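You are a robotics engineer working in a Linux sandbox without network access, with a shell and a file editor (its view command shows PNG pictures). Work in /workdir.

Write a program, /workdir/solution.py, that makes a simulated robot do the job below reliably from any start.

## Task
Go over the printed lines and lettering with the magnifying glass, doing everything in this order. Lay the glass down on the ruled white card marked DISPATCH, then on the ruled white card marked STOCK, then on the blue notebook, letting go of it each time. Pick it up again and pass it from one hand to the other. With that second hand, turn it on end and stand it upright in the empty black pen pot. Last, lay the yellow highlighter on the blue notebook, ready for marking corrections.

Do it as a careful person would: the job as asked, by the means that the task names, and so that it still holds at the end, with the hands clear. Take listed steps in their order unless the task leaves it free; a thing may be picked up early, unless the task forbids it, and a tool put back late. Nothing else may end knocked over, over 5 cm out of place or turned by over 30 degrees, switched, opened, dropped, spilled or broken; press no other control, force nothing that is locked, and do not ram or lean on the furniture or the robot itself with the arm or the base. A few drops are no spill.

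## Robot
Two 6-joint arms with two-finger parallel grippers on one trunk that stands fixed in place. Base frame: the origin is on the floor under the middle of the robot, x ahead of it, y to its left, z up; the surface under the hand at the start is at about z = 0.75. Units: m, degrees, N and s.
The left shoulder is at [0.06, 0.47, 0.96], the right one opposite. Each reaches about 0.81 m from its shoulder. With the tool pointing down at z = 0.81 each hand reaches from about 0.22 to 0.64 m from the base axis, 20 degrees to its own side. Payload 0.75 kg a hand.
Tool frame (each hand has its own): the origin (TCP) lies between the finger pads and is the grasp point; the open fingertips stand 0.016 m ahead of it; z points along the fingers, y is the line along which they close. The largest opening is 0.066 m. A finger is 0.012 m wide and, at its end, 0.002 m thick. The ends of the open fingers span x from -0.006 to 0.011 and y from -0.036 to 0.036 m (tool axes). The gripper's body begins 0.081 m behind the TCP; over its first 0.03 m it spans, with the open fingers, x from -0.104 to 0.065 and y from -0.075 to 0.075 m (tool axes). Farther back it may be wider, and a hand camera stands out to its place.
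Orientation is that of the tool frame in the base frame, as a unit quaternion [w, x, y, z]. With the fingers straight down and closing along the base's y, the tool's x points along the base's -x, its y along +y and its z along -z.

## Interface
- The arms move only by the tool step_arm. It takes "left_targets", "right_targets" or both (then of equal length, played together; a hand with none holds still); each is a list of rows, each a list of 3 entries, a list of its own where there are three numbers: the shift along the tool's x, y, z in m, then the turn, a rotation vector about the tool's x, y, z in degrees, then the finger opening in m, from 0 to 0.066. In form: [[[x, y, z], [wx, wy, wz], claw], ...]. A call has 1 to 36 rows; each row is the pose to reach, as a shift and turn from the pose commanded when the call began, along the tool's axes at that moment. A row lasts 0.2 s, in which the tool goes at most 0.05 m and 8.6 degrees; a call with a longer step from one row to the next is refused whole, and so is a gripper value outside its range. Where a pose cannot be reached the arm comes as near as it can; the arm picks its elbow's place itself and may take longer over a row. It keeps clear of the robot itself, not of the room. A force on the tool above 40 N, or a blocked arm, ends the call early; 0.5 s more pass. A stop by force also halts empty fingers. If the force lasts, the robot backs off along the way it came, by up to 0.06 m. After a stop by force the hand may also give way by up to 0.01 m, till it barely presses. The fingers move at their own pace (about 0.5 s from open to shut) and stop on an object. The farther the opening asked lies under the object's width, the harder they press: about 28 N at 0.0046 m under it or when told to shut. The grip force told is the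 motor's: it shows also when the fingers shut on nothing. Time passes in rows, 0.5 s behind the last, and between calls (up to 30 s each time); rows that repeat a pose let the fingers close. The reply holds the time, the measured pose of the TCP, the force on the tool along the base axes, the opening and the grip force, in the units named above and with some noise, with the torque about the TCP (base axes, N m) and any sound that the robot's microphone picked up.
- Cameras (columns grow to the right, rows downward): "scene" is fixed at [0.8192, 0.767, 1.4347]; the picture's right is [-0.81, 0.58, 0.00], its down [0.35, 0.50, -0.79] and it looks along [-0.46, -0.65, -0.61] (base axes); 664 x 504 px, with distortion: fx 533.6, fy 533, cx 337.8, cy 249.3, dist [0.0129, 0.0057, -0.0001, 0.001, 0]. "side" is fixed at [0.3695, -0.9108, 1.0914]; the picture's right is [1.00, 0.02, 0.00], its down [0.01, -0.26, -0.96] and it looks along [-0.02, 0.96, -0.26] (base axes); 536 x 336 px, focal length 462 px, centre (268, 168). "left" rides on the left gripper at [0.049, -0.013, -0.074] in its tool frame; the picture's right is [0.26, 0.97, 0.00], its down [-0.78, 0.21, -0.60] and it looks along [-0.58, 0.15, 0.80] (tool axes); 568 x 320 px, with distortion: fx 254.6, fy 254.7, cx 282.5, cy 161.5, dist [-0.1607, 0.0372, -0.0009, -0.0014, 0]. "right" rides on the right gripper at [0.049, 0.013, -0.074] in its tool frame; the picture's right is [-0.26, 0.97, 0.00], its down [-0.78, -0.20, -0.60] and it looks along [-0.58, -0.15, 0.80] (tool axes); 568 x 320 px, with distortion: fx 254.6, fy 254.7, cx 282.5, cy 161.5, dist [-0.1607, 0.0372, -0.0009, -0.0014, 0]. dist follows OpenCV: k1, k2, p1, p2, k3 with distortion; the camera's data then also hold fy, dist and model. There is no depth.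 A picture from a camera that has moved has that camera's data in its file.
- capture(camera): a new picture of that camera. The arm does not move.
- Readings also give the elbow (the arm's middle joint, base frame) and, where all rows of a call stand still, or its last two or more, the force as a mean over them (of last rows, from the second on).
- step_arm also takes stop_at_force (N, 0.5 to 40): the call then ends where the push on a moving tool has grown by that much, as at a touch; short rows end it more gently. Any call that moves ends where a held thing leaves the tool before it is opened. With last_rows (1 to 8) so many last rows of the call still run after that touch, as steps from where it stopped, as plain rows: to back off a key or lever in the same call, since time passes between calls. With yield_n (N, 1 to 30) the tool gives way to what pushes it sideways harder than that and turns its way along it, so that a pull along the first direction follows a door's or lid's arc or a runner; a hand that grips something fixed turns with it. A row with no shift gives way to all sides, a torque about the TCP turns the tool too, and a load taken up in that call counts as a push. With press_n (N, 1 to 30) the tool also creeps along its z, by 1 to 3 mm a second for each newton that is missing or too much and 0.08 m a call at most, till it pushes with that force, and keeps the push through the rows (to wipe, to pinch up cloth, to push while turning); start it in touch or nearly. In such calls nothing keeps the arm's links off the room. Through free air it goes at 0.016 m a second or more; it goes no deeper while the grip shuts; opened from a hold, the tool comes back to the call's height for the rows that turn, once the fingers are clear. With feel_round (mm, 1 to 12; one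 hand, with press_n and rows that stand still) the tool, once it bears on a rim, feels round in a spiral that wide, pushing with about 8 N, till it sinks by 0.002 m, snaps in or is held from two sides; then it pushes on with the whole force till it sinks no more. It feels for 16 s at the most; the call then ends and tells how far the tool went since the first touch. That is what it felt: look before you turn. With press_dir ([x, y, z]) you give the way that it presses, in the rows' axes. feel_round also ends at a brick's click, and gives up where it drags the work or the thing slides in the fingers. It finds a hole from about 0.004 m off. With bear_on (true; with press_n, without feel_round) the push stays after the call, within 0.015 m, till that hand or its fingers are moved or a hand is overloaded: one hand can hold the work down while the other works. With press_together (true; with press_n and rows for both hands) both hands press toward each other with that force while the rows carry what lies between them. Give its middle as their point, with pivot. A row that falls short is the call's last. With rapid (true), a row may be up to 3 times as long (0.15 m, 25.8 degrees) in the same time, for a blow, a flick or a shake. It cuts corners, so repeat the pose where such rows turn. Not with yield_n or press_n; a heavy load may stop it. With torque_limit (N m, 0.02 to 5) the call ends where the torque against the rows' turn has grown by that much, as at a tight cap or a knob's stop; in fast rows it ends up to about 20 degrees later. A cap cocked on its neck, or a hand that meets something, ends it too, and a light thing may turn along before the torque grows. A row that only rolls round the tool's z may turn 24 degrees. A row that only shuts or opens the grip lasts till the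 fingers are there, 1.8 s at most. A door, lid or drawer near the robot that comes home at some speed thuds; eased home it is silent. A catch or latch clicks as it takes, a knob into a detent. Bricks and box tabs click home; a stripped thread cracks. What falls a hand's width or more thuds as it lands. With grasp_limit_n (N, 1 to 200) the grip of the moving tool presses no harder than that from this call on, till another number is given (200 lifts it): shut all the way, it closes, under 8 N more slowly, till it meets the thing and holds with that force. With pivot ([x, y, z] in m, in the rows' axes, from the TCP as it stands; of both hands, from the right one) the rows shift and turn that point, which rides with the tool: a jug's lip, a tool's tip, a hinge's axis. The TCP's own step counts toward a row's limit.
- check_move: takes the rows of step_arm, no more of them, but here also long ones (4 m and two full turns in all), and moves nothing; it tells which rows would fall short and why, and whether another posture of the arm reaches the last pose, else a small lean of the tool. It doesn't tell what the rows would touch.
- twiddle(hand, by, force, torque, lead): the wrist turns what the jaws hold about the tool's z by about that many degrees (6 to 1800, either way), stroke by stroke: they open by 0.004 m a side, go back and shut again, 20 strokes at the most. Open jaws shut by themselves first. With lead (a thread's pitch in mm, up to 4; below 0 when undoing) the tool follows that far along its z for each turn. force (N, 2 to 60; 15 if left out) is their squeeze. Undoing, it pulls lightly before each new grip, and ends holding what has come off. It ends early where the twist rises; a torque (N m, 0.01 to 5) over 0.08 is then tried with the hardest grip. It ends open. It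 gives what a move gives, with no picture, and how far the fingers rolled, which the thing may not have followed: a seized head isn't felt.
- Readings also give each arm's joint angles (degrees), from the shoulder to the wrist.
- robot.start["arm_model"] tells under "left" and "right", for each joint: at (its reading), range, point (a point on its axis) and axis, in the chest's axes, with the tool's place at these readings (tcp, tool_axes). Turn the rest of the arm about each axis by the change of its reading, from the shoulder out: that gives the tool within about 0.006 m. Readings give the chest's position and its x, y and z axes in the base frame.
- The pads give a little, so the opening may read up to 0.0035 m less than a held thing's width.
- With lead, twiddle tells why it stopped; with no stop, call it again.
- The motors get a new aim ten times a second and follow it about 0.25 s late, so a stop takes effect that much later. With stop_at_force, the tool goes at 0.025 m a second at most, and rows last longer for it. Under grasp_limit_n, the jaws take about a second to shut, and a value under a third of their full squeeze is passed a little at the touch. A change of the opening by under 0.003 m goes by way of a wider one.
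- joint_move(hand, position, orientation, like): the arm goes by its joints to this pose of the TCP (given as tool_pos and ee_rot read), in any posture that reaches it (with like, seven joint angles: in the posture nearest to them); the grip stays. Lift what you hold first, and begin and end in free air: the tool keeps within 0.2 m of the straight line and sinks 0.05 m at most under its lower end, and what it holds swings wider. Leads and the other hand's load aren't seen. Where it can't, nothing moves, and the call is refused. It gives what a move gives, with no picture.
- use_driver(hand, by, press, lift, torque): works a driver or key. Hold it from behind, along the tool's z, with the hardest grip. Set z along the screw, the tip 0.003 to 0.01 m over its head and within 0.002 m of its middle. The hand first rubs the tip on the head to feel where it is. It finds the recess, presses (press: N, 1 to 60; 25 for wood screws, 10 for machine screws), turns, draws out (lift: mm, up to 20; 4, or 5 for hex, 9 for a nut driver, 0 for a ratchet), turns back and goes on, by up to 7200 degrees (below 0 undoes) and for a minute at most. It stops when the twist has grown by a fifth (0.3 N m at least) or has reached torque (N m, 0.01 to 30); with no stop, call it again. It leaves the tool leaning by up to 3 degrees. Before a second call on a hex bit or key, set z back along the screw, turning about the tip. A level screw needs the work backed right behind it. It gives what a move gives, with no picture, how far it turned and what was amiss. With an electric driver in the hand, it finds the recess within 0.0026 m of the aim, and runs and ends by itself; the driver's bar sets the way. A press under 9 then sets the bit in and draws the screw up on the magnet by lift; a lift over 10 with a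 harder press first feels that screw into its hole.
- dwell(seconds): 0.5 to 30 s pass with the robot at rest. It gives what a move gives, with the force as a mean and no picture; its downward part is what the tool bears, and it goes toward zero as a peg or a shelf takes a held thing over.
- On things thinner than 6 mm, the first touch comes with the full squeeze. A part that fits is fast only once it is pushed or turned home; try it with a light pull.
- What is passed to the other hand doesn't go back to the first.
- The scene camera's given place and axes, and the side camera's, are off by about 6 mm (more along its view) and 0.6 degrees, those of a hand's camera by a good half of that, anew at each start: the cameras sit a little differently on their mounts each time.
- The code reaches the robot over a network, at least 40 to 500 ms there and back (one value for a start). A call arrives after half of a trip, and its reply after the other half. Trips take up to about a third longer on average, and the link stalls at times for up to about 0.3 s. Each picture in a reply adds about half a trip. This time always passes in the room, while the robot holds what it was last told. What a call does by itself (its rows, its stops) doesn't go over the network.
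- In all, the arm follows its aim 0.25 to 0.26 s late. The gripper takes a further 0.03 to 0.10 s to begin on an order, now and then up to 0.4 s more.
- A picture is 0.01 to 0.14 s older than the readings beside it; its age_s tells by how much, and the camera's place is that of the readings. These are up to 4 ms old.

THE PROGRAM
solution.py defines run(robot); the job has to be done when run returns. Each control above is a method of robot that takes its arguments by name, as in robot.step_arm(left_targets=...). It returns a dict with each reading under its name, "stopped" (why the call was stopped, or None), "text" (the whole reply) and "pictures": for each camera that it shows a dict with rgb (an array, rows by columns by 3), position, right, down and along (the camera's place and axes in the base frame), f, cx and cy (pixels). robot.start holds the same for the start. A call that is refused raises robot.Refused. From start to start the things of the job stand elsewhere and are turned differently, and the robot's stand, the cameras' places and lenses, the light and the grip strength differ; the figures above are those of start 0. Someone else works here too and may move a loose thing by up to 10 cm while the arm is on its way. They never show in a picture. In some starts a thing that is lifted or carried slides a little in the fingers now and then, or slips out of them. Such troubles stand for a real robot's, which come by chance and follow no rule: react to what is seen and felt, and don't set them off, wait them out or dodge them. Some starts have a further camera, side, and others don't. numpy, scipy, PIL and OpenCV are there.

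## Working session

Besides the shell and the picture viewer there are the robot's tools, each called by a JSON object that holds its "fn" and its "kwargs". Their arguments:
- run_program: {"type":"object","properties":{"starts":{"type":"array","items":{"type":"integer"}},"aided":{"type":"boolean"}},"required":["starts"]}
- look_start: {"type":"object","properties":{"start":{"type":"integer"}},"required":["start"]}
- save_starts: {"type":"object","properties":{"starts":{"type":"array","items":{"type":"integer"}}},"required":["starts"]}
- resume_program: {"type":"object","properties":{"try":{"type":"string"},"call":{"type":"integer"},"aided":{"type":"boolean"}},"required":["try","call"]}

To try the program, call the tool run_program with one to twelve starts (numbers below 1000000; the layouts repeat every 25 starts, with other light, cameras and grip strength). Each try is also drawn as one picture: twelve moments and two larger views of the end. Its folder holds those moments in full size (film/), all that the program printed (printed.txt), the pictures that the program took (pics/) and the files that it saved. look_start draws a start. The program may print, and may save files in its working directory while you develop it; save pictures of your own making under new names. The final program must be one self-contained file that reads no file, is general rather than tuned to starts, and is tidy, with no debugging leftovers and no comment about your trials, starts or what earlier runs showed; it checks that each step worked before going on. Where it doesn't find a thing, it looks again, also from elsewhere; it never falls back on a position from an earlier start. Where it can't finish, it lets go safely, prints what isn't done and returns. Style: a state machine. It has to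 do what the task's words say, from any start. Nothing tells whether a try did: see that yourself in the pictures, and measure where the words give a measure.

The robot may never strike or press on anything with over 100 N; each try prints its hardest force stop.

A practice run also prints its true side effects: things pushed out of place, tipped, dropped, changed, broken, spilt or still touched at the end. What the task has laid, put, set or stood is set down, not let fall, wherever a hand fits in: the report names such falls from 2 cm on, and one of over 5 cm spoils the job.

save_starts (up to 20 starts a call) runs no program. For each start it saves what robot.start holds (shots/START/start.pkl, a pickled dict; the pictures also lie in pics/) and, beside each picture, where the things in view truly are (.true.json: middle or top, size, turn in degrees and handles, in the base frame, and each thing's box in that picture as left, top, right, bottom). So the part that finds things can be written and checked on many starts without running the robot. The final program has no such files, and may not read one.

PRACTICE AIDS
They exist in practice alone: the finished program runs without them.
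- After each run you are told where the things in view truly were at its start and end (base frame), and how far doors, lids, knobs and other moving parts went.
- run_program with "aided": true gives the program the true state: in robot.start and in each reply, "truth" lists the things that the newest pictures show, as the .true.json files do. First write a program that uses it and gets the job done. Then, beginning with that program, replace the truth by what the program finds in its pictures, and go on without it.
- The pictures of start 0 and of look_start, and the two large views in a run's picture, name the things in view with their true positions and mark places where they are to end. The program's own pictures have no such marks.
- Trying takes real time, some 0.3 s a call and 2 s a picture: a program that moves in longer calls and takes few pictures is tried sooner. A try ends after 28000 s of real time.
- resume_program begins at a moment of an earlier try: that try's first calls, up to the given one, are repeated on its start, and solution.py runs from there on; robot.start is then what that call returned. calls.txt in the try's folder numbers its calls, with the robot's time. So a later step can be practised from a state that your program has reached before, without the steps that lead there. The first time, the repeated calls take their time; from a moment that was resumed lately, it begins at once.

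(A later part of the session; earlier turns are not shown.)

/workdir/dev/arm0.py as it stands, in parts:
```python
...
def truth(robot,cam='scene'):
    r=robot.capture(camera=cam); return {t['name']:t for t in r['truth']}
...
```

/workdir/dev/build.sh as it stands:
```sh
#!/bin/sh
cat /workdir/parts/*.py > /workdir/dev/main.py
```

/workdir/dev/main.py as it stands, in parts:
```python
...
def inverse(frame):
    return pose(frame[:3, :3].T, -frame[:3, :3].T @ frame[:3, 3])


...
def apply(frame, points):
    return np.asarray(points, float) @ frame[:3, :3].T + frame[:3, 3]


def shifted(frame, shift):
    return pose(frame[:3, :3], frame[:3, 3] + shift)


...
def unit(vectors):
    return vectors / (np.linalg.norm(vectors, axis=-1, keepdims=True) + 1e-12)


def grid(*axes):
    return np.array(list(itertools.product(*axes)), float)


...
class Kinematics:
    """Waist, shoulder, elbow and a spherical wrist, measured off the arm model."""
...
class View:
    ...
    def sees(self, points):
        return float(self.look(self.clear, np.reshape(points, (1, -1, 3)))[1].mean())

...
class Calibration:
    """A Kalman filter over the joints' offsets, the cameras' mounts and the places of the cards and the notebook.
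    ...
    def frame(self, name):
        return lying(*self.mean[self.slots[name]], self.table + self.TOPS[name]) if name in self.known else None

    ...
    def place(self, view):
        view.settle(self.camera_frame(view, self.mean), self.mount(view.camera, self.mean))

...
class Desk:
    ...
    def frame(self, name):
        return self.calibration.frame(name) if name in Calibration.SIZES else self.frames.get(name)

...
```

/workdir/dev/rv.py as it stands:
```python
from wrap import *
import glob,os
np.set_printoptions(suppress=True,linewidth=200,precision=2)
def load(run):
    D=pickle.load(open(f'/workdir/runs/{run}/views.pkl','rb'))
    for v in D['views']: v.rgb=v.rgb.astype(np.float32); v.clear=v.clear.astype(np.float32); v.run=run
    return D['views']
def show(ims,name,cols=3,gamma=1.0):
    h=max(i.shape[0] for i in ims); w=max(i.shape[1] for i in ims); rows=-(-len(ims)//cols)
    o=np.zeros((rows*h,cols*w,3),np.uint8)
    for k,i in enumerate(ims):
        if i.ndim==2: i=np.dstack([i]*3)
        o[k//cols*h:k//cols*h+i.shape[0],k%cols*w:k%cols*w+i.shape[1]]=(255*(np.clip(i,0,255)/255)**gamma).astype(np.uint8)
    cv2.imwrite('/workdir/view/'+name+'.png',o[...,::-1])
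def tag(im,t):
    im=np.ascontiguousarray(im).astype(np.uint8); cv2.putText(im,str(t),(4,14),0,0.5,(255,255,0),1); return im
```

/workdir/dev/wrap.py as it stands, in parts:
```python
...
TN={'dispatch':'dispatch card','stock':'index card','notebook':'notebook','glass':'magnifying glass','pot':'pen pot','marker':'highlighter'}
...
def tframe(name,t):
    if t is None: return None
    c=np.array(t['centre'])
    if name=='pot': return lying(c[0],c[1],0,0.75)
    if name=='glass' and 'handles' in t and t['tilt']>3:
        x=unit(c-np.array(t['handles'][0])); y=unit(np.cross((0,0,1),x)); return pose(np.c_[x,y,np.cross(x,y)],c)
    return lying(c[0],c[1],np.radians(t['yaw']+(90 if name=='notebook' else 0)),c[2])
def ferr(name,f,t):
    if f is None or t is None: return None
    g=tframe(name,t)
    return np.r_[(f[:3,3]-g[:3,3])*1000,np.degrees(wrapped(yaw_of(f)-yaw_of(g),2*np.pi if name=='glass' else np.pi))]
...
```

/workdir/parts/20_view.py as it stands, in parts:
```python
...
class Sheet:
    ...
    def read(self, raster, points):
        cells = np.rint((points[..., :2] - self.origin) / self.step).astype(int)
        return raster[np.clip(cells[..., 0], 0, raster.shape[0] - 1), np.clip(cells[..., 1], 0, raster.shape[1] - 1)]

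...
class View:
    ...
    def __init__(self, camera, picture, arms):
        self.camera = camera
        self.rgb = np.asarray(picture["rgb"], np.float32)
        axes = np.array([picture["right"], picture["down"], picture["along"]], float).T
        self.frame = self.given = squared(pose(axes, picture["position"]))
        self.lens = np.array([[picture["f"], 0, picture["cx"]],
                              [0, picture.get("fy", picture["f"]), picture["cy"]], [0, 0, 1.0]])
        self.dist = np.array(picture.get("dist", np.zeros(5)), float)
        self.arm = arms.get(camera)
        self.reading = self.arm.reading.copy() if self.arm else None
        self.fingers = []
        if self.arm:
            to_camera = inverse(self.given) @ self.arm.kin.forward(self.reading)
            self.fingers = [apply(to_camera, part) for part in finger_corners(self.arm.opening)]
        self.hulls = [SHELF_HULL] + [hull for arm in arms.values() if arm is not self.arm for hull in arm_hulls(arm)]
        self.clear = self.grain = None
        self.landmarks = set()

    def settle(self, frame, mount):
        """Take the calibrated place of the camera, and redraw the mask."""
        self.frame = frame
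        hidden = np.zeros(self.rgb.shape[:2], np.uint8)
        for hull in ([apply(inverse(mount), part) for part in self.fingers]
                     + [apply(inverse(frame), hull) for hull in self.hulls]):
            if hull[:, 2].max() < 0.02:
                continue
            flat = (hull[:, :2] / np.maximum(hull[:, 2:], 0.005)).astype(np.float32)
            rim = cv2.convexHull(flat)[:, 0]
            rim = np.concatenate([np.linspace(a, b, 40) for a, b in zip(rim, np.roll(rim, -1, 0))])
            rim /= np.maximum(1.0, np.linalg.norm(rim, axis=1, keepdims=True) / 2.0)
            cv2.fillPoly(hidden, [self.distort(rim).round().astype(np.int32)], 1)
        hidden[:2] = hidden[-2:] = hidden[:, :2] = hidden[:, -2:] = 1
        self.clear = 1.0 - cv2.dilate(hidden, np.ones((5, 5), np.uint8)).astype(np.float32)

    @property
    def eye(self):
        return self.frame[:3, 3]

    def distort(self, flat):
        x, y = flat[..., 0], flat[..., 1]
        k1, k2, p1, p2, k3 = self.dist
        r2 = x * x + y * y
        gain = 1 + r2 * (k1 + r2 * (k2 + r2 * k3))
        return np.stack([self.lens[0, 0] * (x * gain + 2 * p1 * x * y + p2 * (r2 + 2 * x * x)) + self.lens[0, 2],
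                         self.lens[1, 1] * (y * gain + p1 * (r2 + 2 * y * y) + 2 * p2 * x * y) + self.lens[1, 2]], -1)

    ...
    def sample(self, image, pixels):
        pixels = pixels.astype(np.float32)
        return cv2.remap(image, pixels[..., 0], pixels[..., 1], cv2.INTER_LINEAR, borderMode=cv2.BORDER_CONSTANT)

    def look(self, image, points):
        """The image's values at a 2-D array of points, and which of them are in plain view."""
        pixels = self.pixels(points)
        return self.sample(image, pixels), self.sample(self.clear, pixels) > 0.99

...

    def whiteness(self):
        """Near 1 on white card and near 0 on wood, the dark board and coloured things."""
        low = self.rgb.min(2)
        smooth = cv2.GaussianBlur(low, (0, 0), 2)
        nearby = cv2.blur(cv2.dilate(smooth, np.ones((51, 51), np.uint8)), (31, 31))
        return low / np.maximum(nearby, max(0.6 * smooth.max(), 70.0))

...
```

View /workdir/view/a.png

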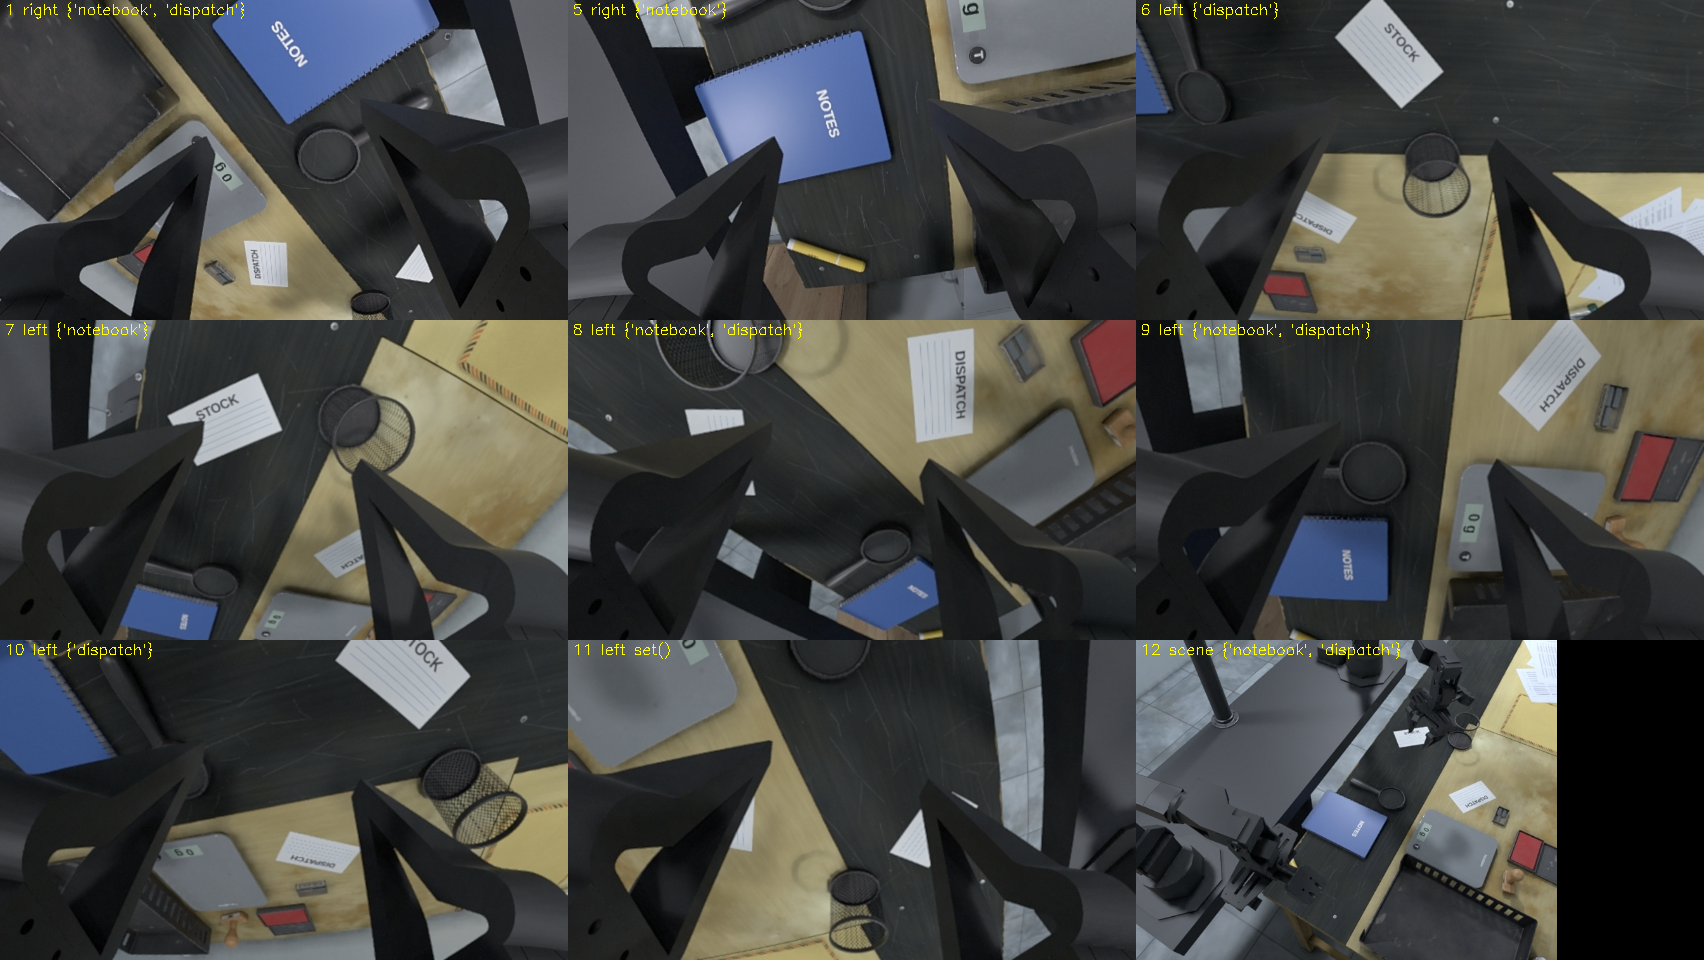

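```bash
cd /workdir/runs; awk '$1>=97 && $1<=101 || $1==124 || ($1>=145 && $1<=148)' 011_start1/texts.txt | sed 's/right_tool_pos.*right_elbow[^|]*|//; s/left_ee_rot[^|]*|//; s/left_joint angles[^|]*|//; s/left_elbow[^|]*|//; s/left_torque[^|]*|//; s/left joints allow.*|//' | cut -c1-330; grep joint_move -B1 006_start18/calls.txt | head -12 | tr '\n' ';'; awk '$1>=183 && $1<=187' 011_start1/trace.txt | cut -c1-200;  cd ../dev; python3 - <<'EOF'
from rv import *
V=load('011_start1')
g=[i for i,v in enumerate(V) if v.state=='grasp']; print(g)
ims=[tag(V[i].rgb,f'{i}') for i in (g[1],g[5],g[7])]
V=load('011_start14'); g=[i for i,v in enumerate(V) if v.state=='hand_over']
ims+=[tag(V[i].rgb,f'{i}') for i in (g[0],g[1])]
V=load('011_start18'); g=[i for i,v in enumerate(V) if v.state=='turn_on_end']
ims+=[tag(V[i].rgb,f'{i}') for i in (g[0],)]
show(ims,'a',3,0.7)
EOF
```

```text
97 step_arm time: 197.9 | left_tool_pos: [0.3909, 0.3087, 0.7708] |  left_contact_force: [-17.0, 4.9, 17.8] |  left_grip_width: 0.0499 | left_gripper_force: 0.2 |     chest axes: [[1.0, 0.0, 0.0003], [0.0, 1.0, 0.0001], [-0.0003, -0.0001, 1.0]]
98 step_arm time: 199.1 | left_tool_pos: [0.3909, 0.3087, 0.771] |  left_contact_force: [-16.9, 1.3, 11.0] |  left_grip_width: 0.0499 | left_gripper_force: 0.1 |     chest axes: [[1.0, 0.0, 0.0002], [0.0, 1.0, 0.0001], [-0.0002, -0.0001, 1.0]]
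99 capture taken
100 step_arm time: 203.0 | left_tool_pos: [0.3934, 0.308, 0.7714] |  left_contact_force: [-5.7, 0.1, 8.4] | left_mean force: [-5.37, -0.31, 8.35] |  left_grip_width: 0.0191 | left_gripper_force: 32.5 |     chest axes: [[1.0, 0.0, 0.0002], [0.0, 1.0, 0.0001], [-0.0002, -0.0001, 1.0]]
101 step_arm time: 205.9 | left_tool_pos: [0.3904, 0.3131, 0.8246] |  left_contact_force: [3.2, -0.2, -0.1] |  left_grip_width: 0.0001 | left_gripper_force: 23.2 |     stopped in row 5 (left hand): the held thing left the tool; the commanded pose is now the measured one
124 step_arm time: 243.7 | left_tool_pos: [0.3921, 0.3134, 0.827] |  left_contact_force: [2.4, -0.5, -0.3] |  left_grip_width: 0.0 | left_gripper_force: 23.7 |     stopped in row 5 (left hand): the held thing left the tool; the commanded pose is now the measured one
145 step_arm time: 277.9 | left_tool_pos: [0.397, 0.3127, 0.7708] |  left_contact_force: [0.5, -0.9, 15.3] | left_mean force: [3.24, -1.18, 16.24] |  left_grip_width: 0.019 | left_gripper_force: 33.0 |     chest axes: [[1.0, 0.0, 0.0002], [0.0, 1.0, 0.0002], [-0.0002, -0.0002, 1.0]]
146 step_arm time: 280.0 | left_tool_pos: [0.3909, 0.3175, 0.8169] |  left_contact_force: [5.9, -0.1, -8.8] |  left_grip_width: 0.019 | left_gripper_force: 32.9 |     chest axes: [[1.0, 0.0, 0.0], [0.0, 1.0, 0.0], [0.0, 0.0, 1.0]]
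147 step_arm time: 281.4 | left_tool_pos: [0.3904, 0.3182, 0.8415] |  left_contact_force: [-3.2, 1.0, -10.1] |  left_grip_width: 0.019 | left_gripper_force: 33.2 |     chest axes: [[1.0, 0.0, 0.0], [0.0, 1.0, 0.0], [0.0, 0.0, 1.0]]
148 step_arm time: 282.9 | left_tool_pos: [0.3861, 0.3201, 0.8931] |  left_contact_force: [-2.4, 0.2, -10.4] |  left_grip_width: 0.019 | left_gripper_force: 33.4 |     chest axes: [[1.0, 0.0, 0.0], [0.0, 1.0, 0.0], [0.0, 0.0, 1.0]]
1 2.1 s joint_move;2 5.2 s joint_move;--;6 5.6 s check_move;7 7.0 s joint_move;--;11 7.3 s check_move;12 8.7 s joint_move;--;16 9.0 s check_move;17 10.4 s joint_move;--;185 left 19 cmd [349.5 120.2 922.6] lag [-173.1 -229.4    1.5] [-67.2   6.8 -25.2] q [ 14.6   8.1 122.4   1.2   1.5  33.2] qc [  23.7   16.6   15.7  149.3   73.9 -112.6] w 0.0658
187 right 2 cmd [363.9 -54.9 928.6] lag [1.3 0.9 4.6] [ 0.3 -0.1 -0.1] q [ 54.   33.2  67.3  -0.3  78.5 -36.4] qc [-0.1 -0.1 -0.7  0.1  0.4 -0. ] w 0.0186
[14, 15, 18, 19, 22, 23, 25, 26, 28, 29, 32, 33, 47, 48]
```

View /workdir/view/a.png

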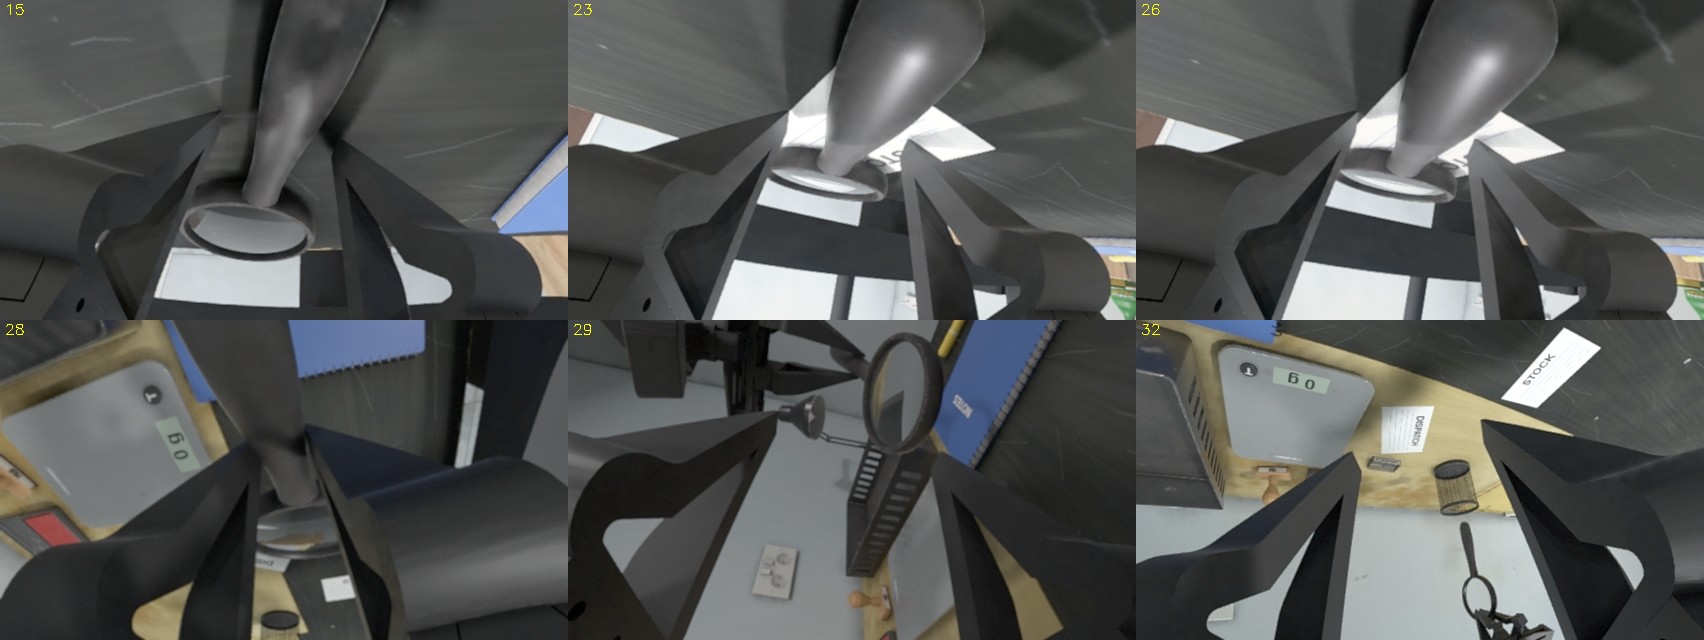

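```bash
cd /workdir; cat > parts/45_shape.py <<'EOF'


# ---------------------------------------------------------------------------------------------------- shapes

def hoop(centre, radius, wide, high, count):
    """Sections of a level ring: middle, tangent and the two half axes of each."""
    angles = (np.arange(count) + 0.5) * 2 * math.pi / count
    return [(np.add(centre, radius * out), np.cross((0, 0, 1), out), wide * out, (0, 0, high), (0, 0, 0))
            for out in np.c_[np.cos(angles), np.sin(angles), 0 * angles]]


def rod(xs, wides, highs):
    """Sections of a rod along x."""
    return [((x, 0, 0), (1, 0, 0), (0, wide, 0), (0, 0, high), (0, 0, 0)) for x, wide, high in zip(xs, wides, highs)]


def rod_end(x, depth, high, ys):
    """Sections across the end of a rod, of which only the outer side shows."""
    return [((x - depth, y, 0), (0, 1, 0), (depth, 0, 0), (0, 0, high), (depth, 0, 0)) for y in ys]


def nudged(frame, nudges, pivot):
    """The frame shifted along and turned about its own axes, by each row of nudges."""
    steps = np.tile(np.eye(4), (len(nudges), 1, 1))
    steps[:, :3, :3] = Rotation.from_rotvec(nudges[:, 3:]).as_matrix()
    steps[:, :3, 3] = nudges[:, :3] + pivot - steps[:, :3, :3] @ pivot
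    return frame @ steps


Fit = namedtuple("Fit", "frame evidence quality seen")


class Shape:
    """A thing made of tubes, which is found by how well the edges in pictures follow its outline."""

    def __init__(self, sections):
        self.middle, self.tangent, self.wide, self.high, self.outward = np.array(sections, np.float32).transpose(1, 0, 2)

    def outline(self, view, frames):
        """Pixels of both outlines of each section, their direction as a doubled angle, and which of them count."""
        local = (inverse(view.frame) @ frames).astype(np.float32)
        turned = local[:, :3, :3].transpose(0, 2, 1)
        sight = self.middle + (turned @ local[:, :3, 3:])[:, None, :, 0]
        normal = np.cross(self.tangent, sight)
        wide, high = (normal * self.wide).sum(2, keepdims=True), (normal * self.high).sum(2, keepdims=True)
        bulge = (wide * self.wide + high * self.high) / (np.hypot(wide, high) + 1e-12)
        points = np.hstack([sight + bulge, sight - bulge]) @ turned
        x, y, _ = np.moveaxis(normal @ turned, 2, 0)
        direction = np.dstack([x * x - y * y, 2 * x * y]) / (x * x + y * y + 1e-12)[..., None]
        facing = (bulge * self.outward).sum(2)
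        pixels = view.distort(np.clip(points[..., :2] / np.maximum(points[..., 2:], 1e-3), -3, 3))
        return pixels, np.hstack([direction, direction]), np.hstack([facing >= 0, facing <= 0])

    def match(self, views, frames, tolerance):
        """For each frame, the summed agreement with the pictures' edges, and the number of outline points in view."""
        agreement, seen = np.zeros((2, len(frames)))
        for view in views:
            depth = (frames[:, :3, 3] - view.eye) @ view.frame[:3, 2]
            middle = view.pixels(frames[:, :3, 3]) - view.lens[:2, 2]
            reach = view.lens[:2, 2] + 0.1 * view.lens[0, 0] / np.maximum(depth, 0.02)[:, None]
            inside = np.flatnonzero((depth > 0) & (np.abs(middle) < reach).all(1))
            for chunk in np.array_split(inside, len(inside) // 2000 + 1) if len(inside) else ():
                pixels, direction, counts = self.outline(view, frames[chunk])
                grain = view.sample(view.grain(tolerance * view.lens[0, 0] / np.median(depth[inside])), pixels)
                agreement[chunk] += ((grain[..., :2] * direction).sum(2) * counts).sum(1)
                seen[chunk] += (grain[..., 2] * counts).sum(1)
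        return agreement, seen

    def judge(self, views, frame):
        agreement, seen = (value[0] for value in self.match(views, frame[None], 0.0006))
        return Fit(frame, agreement - 0.1 * seen, agreement / (seen + 10), seen / (2 * len(self.middle)))

    def refine(self, views, frame, spreads, pivot=(0, 0, 0)):
        """The best fit near a frame; spreads tells how far it may be off along and about each of its own axes."""
        spreads, pivot = np.array(spreads, float), np.array(pivot, float)
        scales = np.array([1, 1, 1, 0.04, 0.08, 0.08]) * spreads
        random = np.random.default_rng(0)
        best, scatter = np.zeros(6), np.eye(6)
        for count in (900, 400, 300, 200, 200, 200, 200):
            tolerance = np.clip(0.4 * np.sqrt(np.diag(scatter) @ scales ** 2 / 3), 0.0006, 0.004)
            tries = np.vstack([best, random.multivariate_normal(best, scatter, count) * (spreads > 0)])
            agreement, seen = self.match(views, nudged(frame, tries * spreads, pivot), tolerance)
            order = np.argsort(0.15 * (tries ** 2).sum(1) + 0.05 * seen - agreement)[:16]
            best = tries[order[:4]].mean(0)
            scatter = np.cov(tries[order].T) + 0.12 * scatter
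        return self.judge(views, nudged(frame, (best * spreads)[None], pivot)[0])
EOF
python3 - <<'EOF'
p='/workdir/parts/20_view.py'; s=open(p).read()
s=s.replace("        self.clear = self.grain = None\n","        self.clear = None\n        self.grains = {}\n")
s=s.replace('''np.ones((5, 5), np.uint8)).astype(np.float32)

    @property''','''np.ones((5, 5), np.uint8)).astype(np.float32)
        self.grains = {}

    @property''')
s=s.replace('''    def whiteness(self):''','''    def grain(self, blur):
        """The edges' direction as a doubled angle, of length near 1 on any clear edge, beside the mask."""
        level = int(np.clip(round(2 * math.log2(blur / 0.7)), 0, 7))
        if not self.grains:
            image = cv2.GaussianBlur(np.sqrt(self.rgb + 8), (0, 0), 0.8)
            x, y = (cv2.Sobel(image, cv2.CV_32F, *order) for order in ((1, 0), (0, 1)))
            strength = (x * x + y * y).sum(2)
            noise = np.percentile(strength[self.clear > 0], 30) if self.clear.any() else 1.0
            scale = self.clear / (cv2.dilate(strength, np.ones((3, 3), np.uint8)) + 8 * noise + 0.1)
            self.grains[0] = np.dstack([(x * x - y * y).sum(2) * scale, 2 * (x * y).sum(2) * scale, self.clear])
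        if level not in self.grains:
            sigma = 0.7 * 2 ** (level / 2)
            self.grains[level] = cv2.GaussianBlur(self.grains[0], (0, 0), sigma)
            self.grains[level][..., :2] *= math.hypot(1, sigma / 2)
        return self.grains[level]

    def whiteness(self):''')
open(p,'w').write(s)
EOF
sh dev/build.sh; cd dev; cat >> rv.py <<'EOF'
class FA:
    def __init__(s,kin): s.kin=kin
def load(run):
    D=pickle.load(open(f'/workdir/runs/{run}/views.pkl','rb')); cal=Calibration(); cal.mean=D['mean']
    V=D['views']
    for v in V:
        v.__dict__.pop('grain',None); v.rgb=v.rgb.astype(np.float32); v.clear=v.clear.astype(np.float32); v.run=run; v.grains={}; v.table=cal.table
        if v.camera!='scene': v.arm=FA(Kinematics(D['start'],v.camera))
        if v.state=='survey': cal.place(v)
    last=[v for v in V if v.state=='survey'][-1]
    b=np.mean([ferr(n,last.known[n],last.truth[TN[n]])[:3] for n in('dispatch','stock') if last.known[n] is not None],0)/1000
    for v in V: v.bias=b
    return V
def tf(v,name): return shifted(tframe(name,v.truth[TN[name]]),v.bias)
def overlay(v,shape,f,zoom=2,half=110,gamma=0.6):
    px,_,c=shape.outline(v,f[None]); px=px[0][c[0]]; m=np.clip(px.mean(0),[half,half],np.array(v.rgb.shape[1::-1])-half).astype(int)-half
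    im=v.rgb[m[1]:m[1]+2*half,m[0]:m[0]+2*half]; im=255*(im/255)**gamma
    im=cv2.resize(im,None,fx=zoom,fy=zoom,interpolation=cv2.INTER_CUBIC).clip(0,255).astype(np.uint8)
    for p in px: cv2.circle(im,tuple(np.rint((p-m+0.5)*zoom-0.5).astype(int).tolist()),1,(255,0,0),-1)
    return im
def runs(*pre): return sorted(os.path.basename(os.path.dirname(p)) for q in pre for p in glob.glob(f'/workdir/runs/{q}*/views.pkl'))
EOF
python3 - <<'EOF'
from rv import *
ims=[]
for r,idx in (('010_start2',(16,22)),('011_start18',(17,21)),('011_start7',(17,25))):
    V=load(r)
    for i in idx:
        v=V[i]; f=tf(v,'glass'); u,w=np.meshgrid(np.arange(-0.105,0.105,0.00025),np.arange(-0.05,0.05,0.00025))
        im=v.look(v.rgb,apply(f,np.dstack([u,w,0*u])))[0]; im=255*(im/255)**0.6
        for x in range(20,840,40): im[:8,x]=im[-8:,x]=(255,0,0)
        for y in range(0,400,40): im[y,:8]=(255,0,0)
        ims.append(tag(im,f'{r} {i} {v.state} {np.linalg.norm(v.eye-f[:3,3]):.2f} {apply(inverse(f),v.eye)}'))
show(ims,'a',2)
EOF
```

```text
(no output)
```

View /workdir/view/a.png

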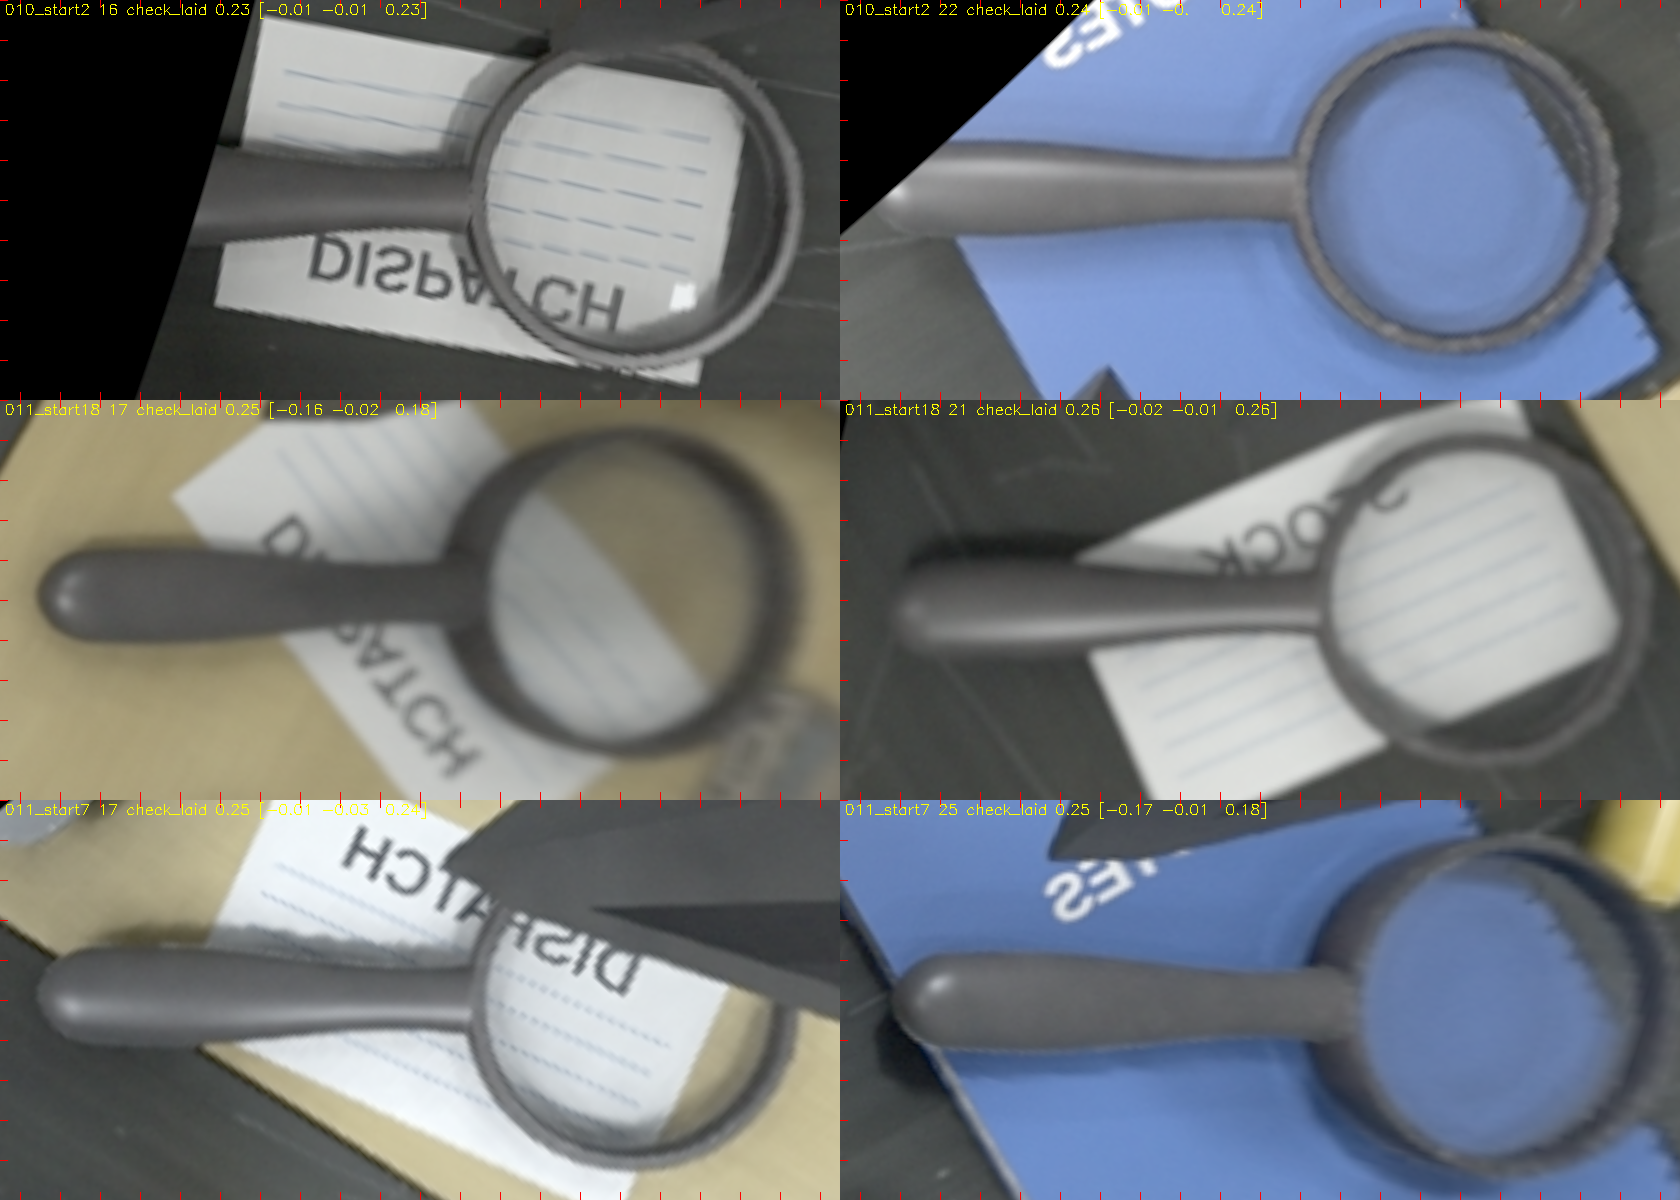

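```bash
cd /workdir/dev; cat > dims.py <<'EOF'
from rv import *
def glass(p):
    R,w,h,hw,hh,at=p
    xs=np.linspace(-0.084,0.008,20); half=np.interp(xs,(-0.095,-0.090,-0.082,-0.07,-0.05,-0.03,-0.015,0.0,0.012),(0.003,0.0083,0.0111,0.012,0.0116,0.0098,0.0084,0.0078,0.0078))
    return Shape(hoop((at,0,0),R,w,h,36)+rod(xs,half*hw,hh*(0.35+0.65*half/0.012))+rod_end(-0.095,0.011,0.007,(-0.002,0.002)))
def pot(p):
    R,r,z,Rb,wb,hb=p
    return Shape(hoop((0,0,z),R,r,r,36)+hoop((0,0,hb),Rb,wb,hb,36))
def marker(p):
    r,L=p; xs=np.linspace(-0.055,0.055,20)
    return Shape(rod(xs,r+0*xs,r+0*xs)+rod_end(L,0.002,0.007,(-0.003,0,0.003))+rod_end(-L,-0.002,0.007,(-0.003,0,0.003)))
S={'glass':[],'pot':[],'marker':[]}
for r in runs('010','011'):
    for v in load(r):
        if v.camera=='scene': continue
        if v.state in('locate','check_laid','grasp') and v.done<4: S['glass'].append(v)
        if v.state in('locate','check_laid','grasp') and v.done==4: S['marker'].append(v)
        if v.state=='survey' and v.camera=='left' and v.sees(tf(v,'pot')[:3,3]+grid((-.04,.04),(-.04,.04),(0,0.1)))>0.7: S['pot'].append(v)
for name,mk,p,st,sp in(('glass',glass,[0.039,0.0025,0.006,1,0.009,0.0535],[.0003,.0003,.0005,.03,.0005,.0005],(.004,.004,.001,0,0,.03)),('pot',pot,[0.039,0.0015,0.0965,0.038,0.002,0.003],[.0003,.0003,.0007,.0004,.0005,.0005],(.004,.004,0,0,0,0)),('marker',marker,[0.0085,0.061],[.0003,.0005],(.004,.004,0,0,0,.03))):
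    V=S[name][::max(1,len(S[name])//30)]; p=np.array(p)
    for it in range(2):
        t=time.time(); F=[mk(p).refine([v],tf(v,name),sp) for v in V]; t=(time.time()-t)/len(V)
        q=lambda p: np.mean([mk(p).judge([v],f.frame).quality for v,f in zip(V,F)])
        best=q(p)
        for rep in range(3):
          for k in range(len(p)):
            for s in(1,-1):
                n=p.copy(); n[k]+=s*st[k]; b=q(n)
                if b>best: best,p=b,n
        print(name,len(V),round(best,3),p*1000,round(t,2))
    E=np.array([(inverse(tf(v,name))@f.frame)[:3,3]*1000 for v,f in zip(V,F)]); print(E.mean(0),E.std(0),np.sort([f.quality for f in F]))
    o=np.argsort([f.quality for f in F]); S[name]=[tag(overlay(V[i],mk(p),F[i].frame,1.5),f'{F[i].quality:.2f}') for i in(o[0],o[2],o[5],o[len(o)//2],o[-1])]
show(S['glass']+S['pot']+S['marker'],'a',5)
EOF
python3 dims.py
```

```text
glass 31 0.465 [  39.     2.8    5.  1000.     9.    53.5] 0.11
glass 31 0.476 [  39.     2.8    4.5 1000.     8.5   53.5] 0.06
[-1.26 -0.54  0.07] [2.36 1.65 1.32] [0.35 0.38 0.38 0.39 0.4  0.4  0.4  0.4  0.41 0.42 0.42 0.44 0.45 0.47 0.47 0.48 0.49 0.49 0.5  0.5  0.5  0.51 0.52 0.53 0.54 0.54 0.55 0.55 0.58 0.62 0.63]
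pot 23 0.435 [39.   1.5 96.5 38.8  2.   4.5] 0.08
pot 23 0.499 [39.6  0.6 97.2 39.2  1.5  5. ] 0.06
[-0.28 -0.15  0.  ] [2.81 1.44 0.  ] [0.38 0.38 0.4  0.41 0.41 0.41 0.41 0.45 0.45 0.46 0.46 0.47 0.49 0.5  0.5  0.5  0.51 0.51 0.51 0.52 0.52 0.52 0.53]
marker 25 0.585 [ 8.2 61. ] 0.04
marker 25 0.592 [ 8.2 61. ] 0.02
[-0.05  0.51  0.  ] [3.43 3.19 0.  ] [0.45 0.46 0.48 0.51 0.52 0.52 0.52 0.52 0.53 0.54 0.56 0.57 0.63 0.63 0.65 0.65 0.65 0.66 0.66 0.67 0.68 0.68 0.68 0.68 0.71]
```

View /workdir/view/a.png

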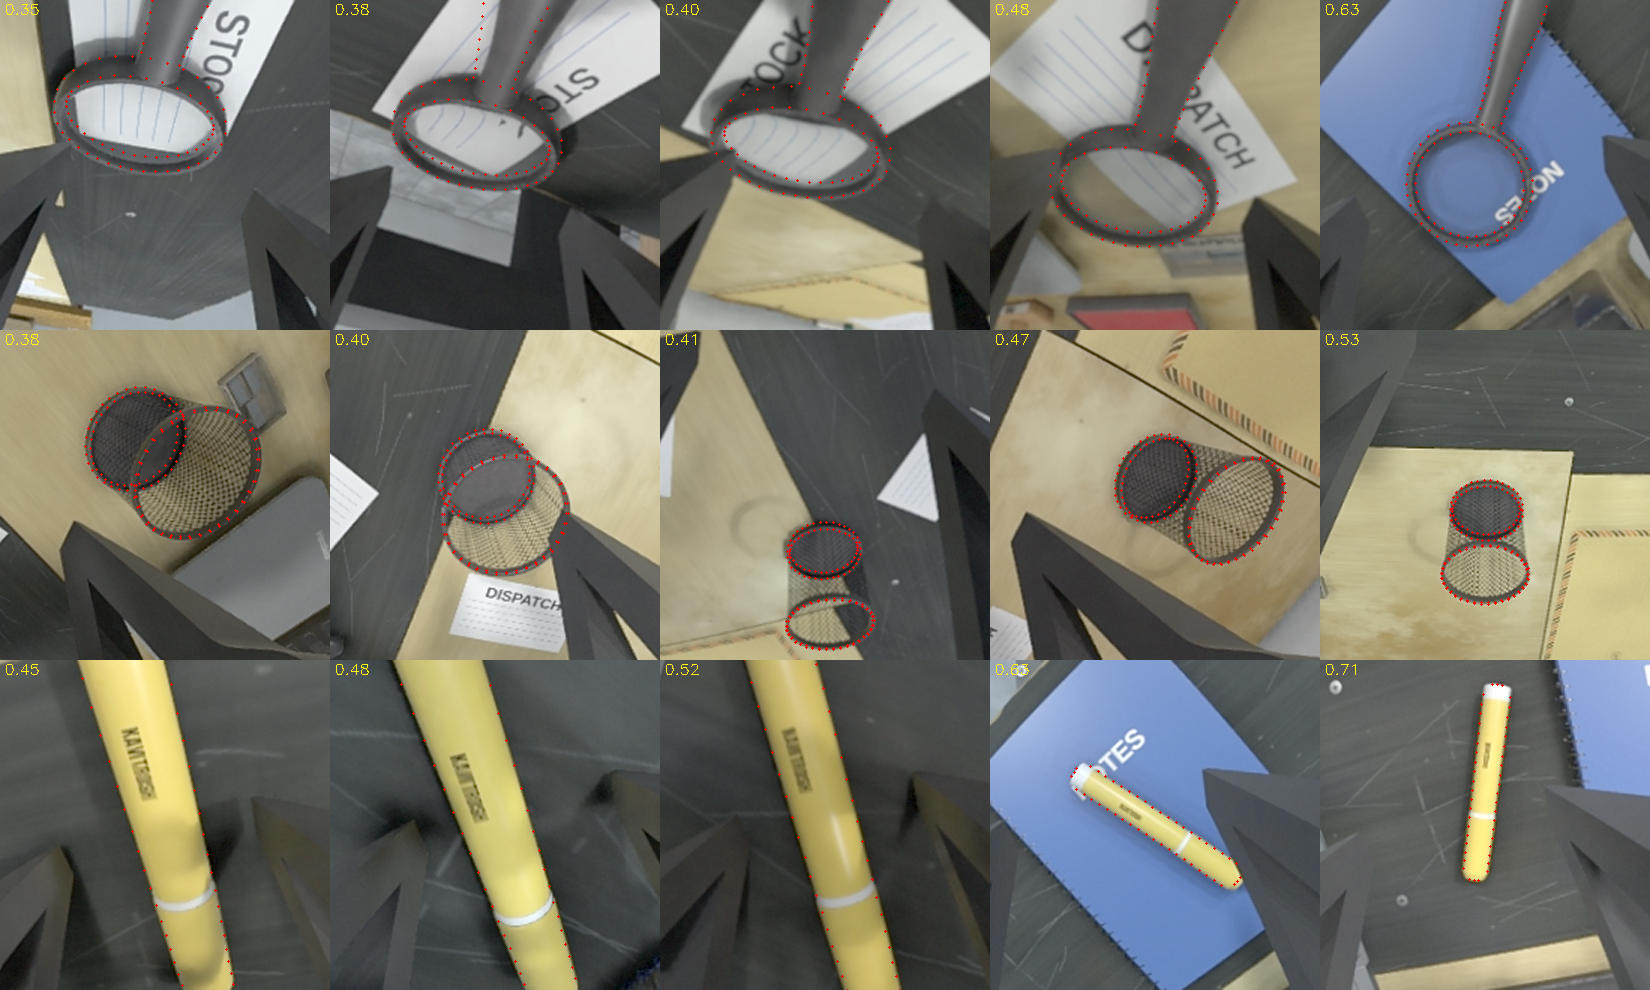

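```bash
cd /workdir; python3 - <<'EOF'
p='parts/45_shape.py'; s=open(p).read()
a=s.index('def hoop('); b=s.index('def nudged')
s=s[:a]+'''# A cut through a tube: its two half axes, a roundness from 0 (a box) to 1 (an ellipse), and the only side that shows.
Section = namedtuple("Section", "middle tangent wide high roundness outward", defaults=(1.0, (0, 0, 0)))


def hoop(centre, radius, wide, high, roundness=1.0, count=32):
    angles = (np.arange(count) + 0.5) * 2 * math.pi / count
    return [Section(centre + radius * out, np.cross((0, 0, 1), out), wide * out, (0, 0, high), roundness)
            for out in np.c_[np.cos(angles), np.sin(angles), 0 * angles]]


def rod(xs, wides, highs):
    return [Section((x, 0, 0), (1, 0, 0), (0, wide, 0), (0, 0, high)) for x, wide, high in zip(xs, wides, highs)]


def rod_end(x, depth, high, ys):
    return [Section((x - depth, y, 0), (0, 1, 0), (depth, 0, 0), (0, 0, high), outward=(depth, 0, 0)) for y in ys]


'''+s[b:]
s=s.replace("        self.middle, self.tangent, self.wide, self.high, self.outward = np.array(sections, np.float32).transpose(1, 0, 2)\n","""        self.middle, self.tangent, self.wide, self.high, self.roundness, self.outward = (
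            np.array(column, np.float32) for column in zip(*sections))
""")
s=s.replace('''        wide, high = (normal * self.wide).sum(2, keepdims=True), (normal * self.high).sum(2, keepdims=True)
        bulge = (wide * self.wide + high * self.high) / (np.hypot(wide, high) + 1e-12)
''','''        shares = unit(np.dstack([(normal * self.wide).sum(2), (normal * self.high).sum(2)]))
        shares = np.sign(shares) * np.abs(shares) ** self.roundness[:, None]
        bulge = shares[..., :1] * self.wide + shares[..., 1:] * self.high
''')
open(p,'w').write(s)
s=open('dev/dims.py').read()
a=s.index('def glass'); b=s.index('def pot')
s=s[:a]+'''def glass(p):
    R,w,h,q,at,w1,w2,w3,w4,h1,h2=p
    xs=np.linspace(-0.082,0.008,20); half=np.interp(xs,(-0.083,-0.065,-0.045,-0.02,0.0),(w1-0.001,w1,w2,w3,w4))
    return Shape(hoop(np.array((at,0,0)),R,w,h,q)+rod(xs,half,np.interp(xs,(-0.06,0),(h1,h2)))+rod_end(-0.095,0.011,0.008,(-0.002,0.002)))
'''+s[b:]
s=s.replace("R,r,z,Rb,wb,hb=p\n    return Shape(hoop((0,0,z),R,r,r,36)+hoop((0,0,hb),Rb,wb,hb,36))","R,h,z,Rb,wb,hb=p\n    return Shape(hoop(np.array((0,0,z)),R,0.0015,h,0.6)+hoop(np.array((0,0,hb)),Rb,wb,hb,0.4))")
s=s.replace("[0.039,0.0025,0.006,1,0.009,0.0535],[.0003,.0003,.0005,.03,.0005,.0005]","[0.039,0.0025,0.0065,0.3,0.0535,.012,.0112,.0088,.0077,.009,.006],[.0002,.0002,.0003,.1,.0004,.0003,.0003,.0003,.0003,.0004,.0004]")
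s=s.replace("[0.039,0.0015,0.0965,0.038,0.002,0.003]","[0.039,0.003,0.095,0.0385,0.0015,0.004]").replace("//30","//60")
open('dev/dims.py','w').write(s)
EOF
sh dev/build.sh; cd dev; python3 dims.py 2>&1 | cut -c1-260
```

```text
glass 92 0.464 [ 39.    2.5   5.9 300.   53.5  12.3  11.5   8.8   7.7   7.8   6.8] 0.14
glass 92 0.469 [ 39.    2.3   5.9 300.   53.5  12.6  11.5   8.8   8.    7.4   6.4] 0.04
[-1.01 -0.84 -1.2 ] [2.69 1.91 1.31] [0.29 0.31 0.32 0.32 0.33 0.33 0.34 0.35 0.35 0.35 0.36 0.36 0.36 0.37 0.38 0.38 0.38 0.38 0.38 0.39 0.39 0.4  0.4  0.41 0.41 0.41 0.41 0.42 0.42 0.42 0.43 0.43 0.43 0.43 0.43 0.43 0.44 0.44 0.44
 0.45 0.45 0.45 0.45 0.46 0.46 0.46 0.46 0.46 0.47 0.47 0.48 0.48 0.48 0.49 0.49 0.5  0.5  0.5  0.5  0.5  0.51 0.51 0.52 0.52 0.52 0.52 0.53 0.54 0.54 0.54 0.54 0.54 0.55 0.55 0.55 0.56 0.56 0.57
 0.57 0.57 0.57 0.58 0.58 0.58 0.59 0.59 0.59 0.6  0.61 0.62 0.62 0.64]
pot 23 0.532 [39.   3.3 94.3 39.3  0.5  5.5] 0.06
pot 23 0.546 [39.   3.3 94.3 39.3  0.5  5.5] 0.04
[-0.68 -0.35  0.  ] [3.09 1.28 0.  ] [0.44 0.44 0.46 0.48 0.5  0.51 0.52 0.53 0.53 0.53 0.54 0.56 0.56 0.56 0.57 0.57 0.58 0.58 0.6  0.62 0.62 0.63 0.64]
marker 25 0.585 [ 8.2 61. ] 0.04
marker 25 0.592 [ 8.2 61. ] 0.02
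[-0.05  0.51  0.  ] [3.43 3.19 0.  ] [0.45 0.46 0.48 0.51 0.52 0.52 0.52 0.52 0.53 0.54 0.56 0.57 0.63 0.63 0.65 0.65 0.65 0.66 0.66 0.67 0.68 0.68 0.68 0.68 0.71]
```

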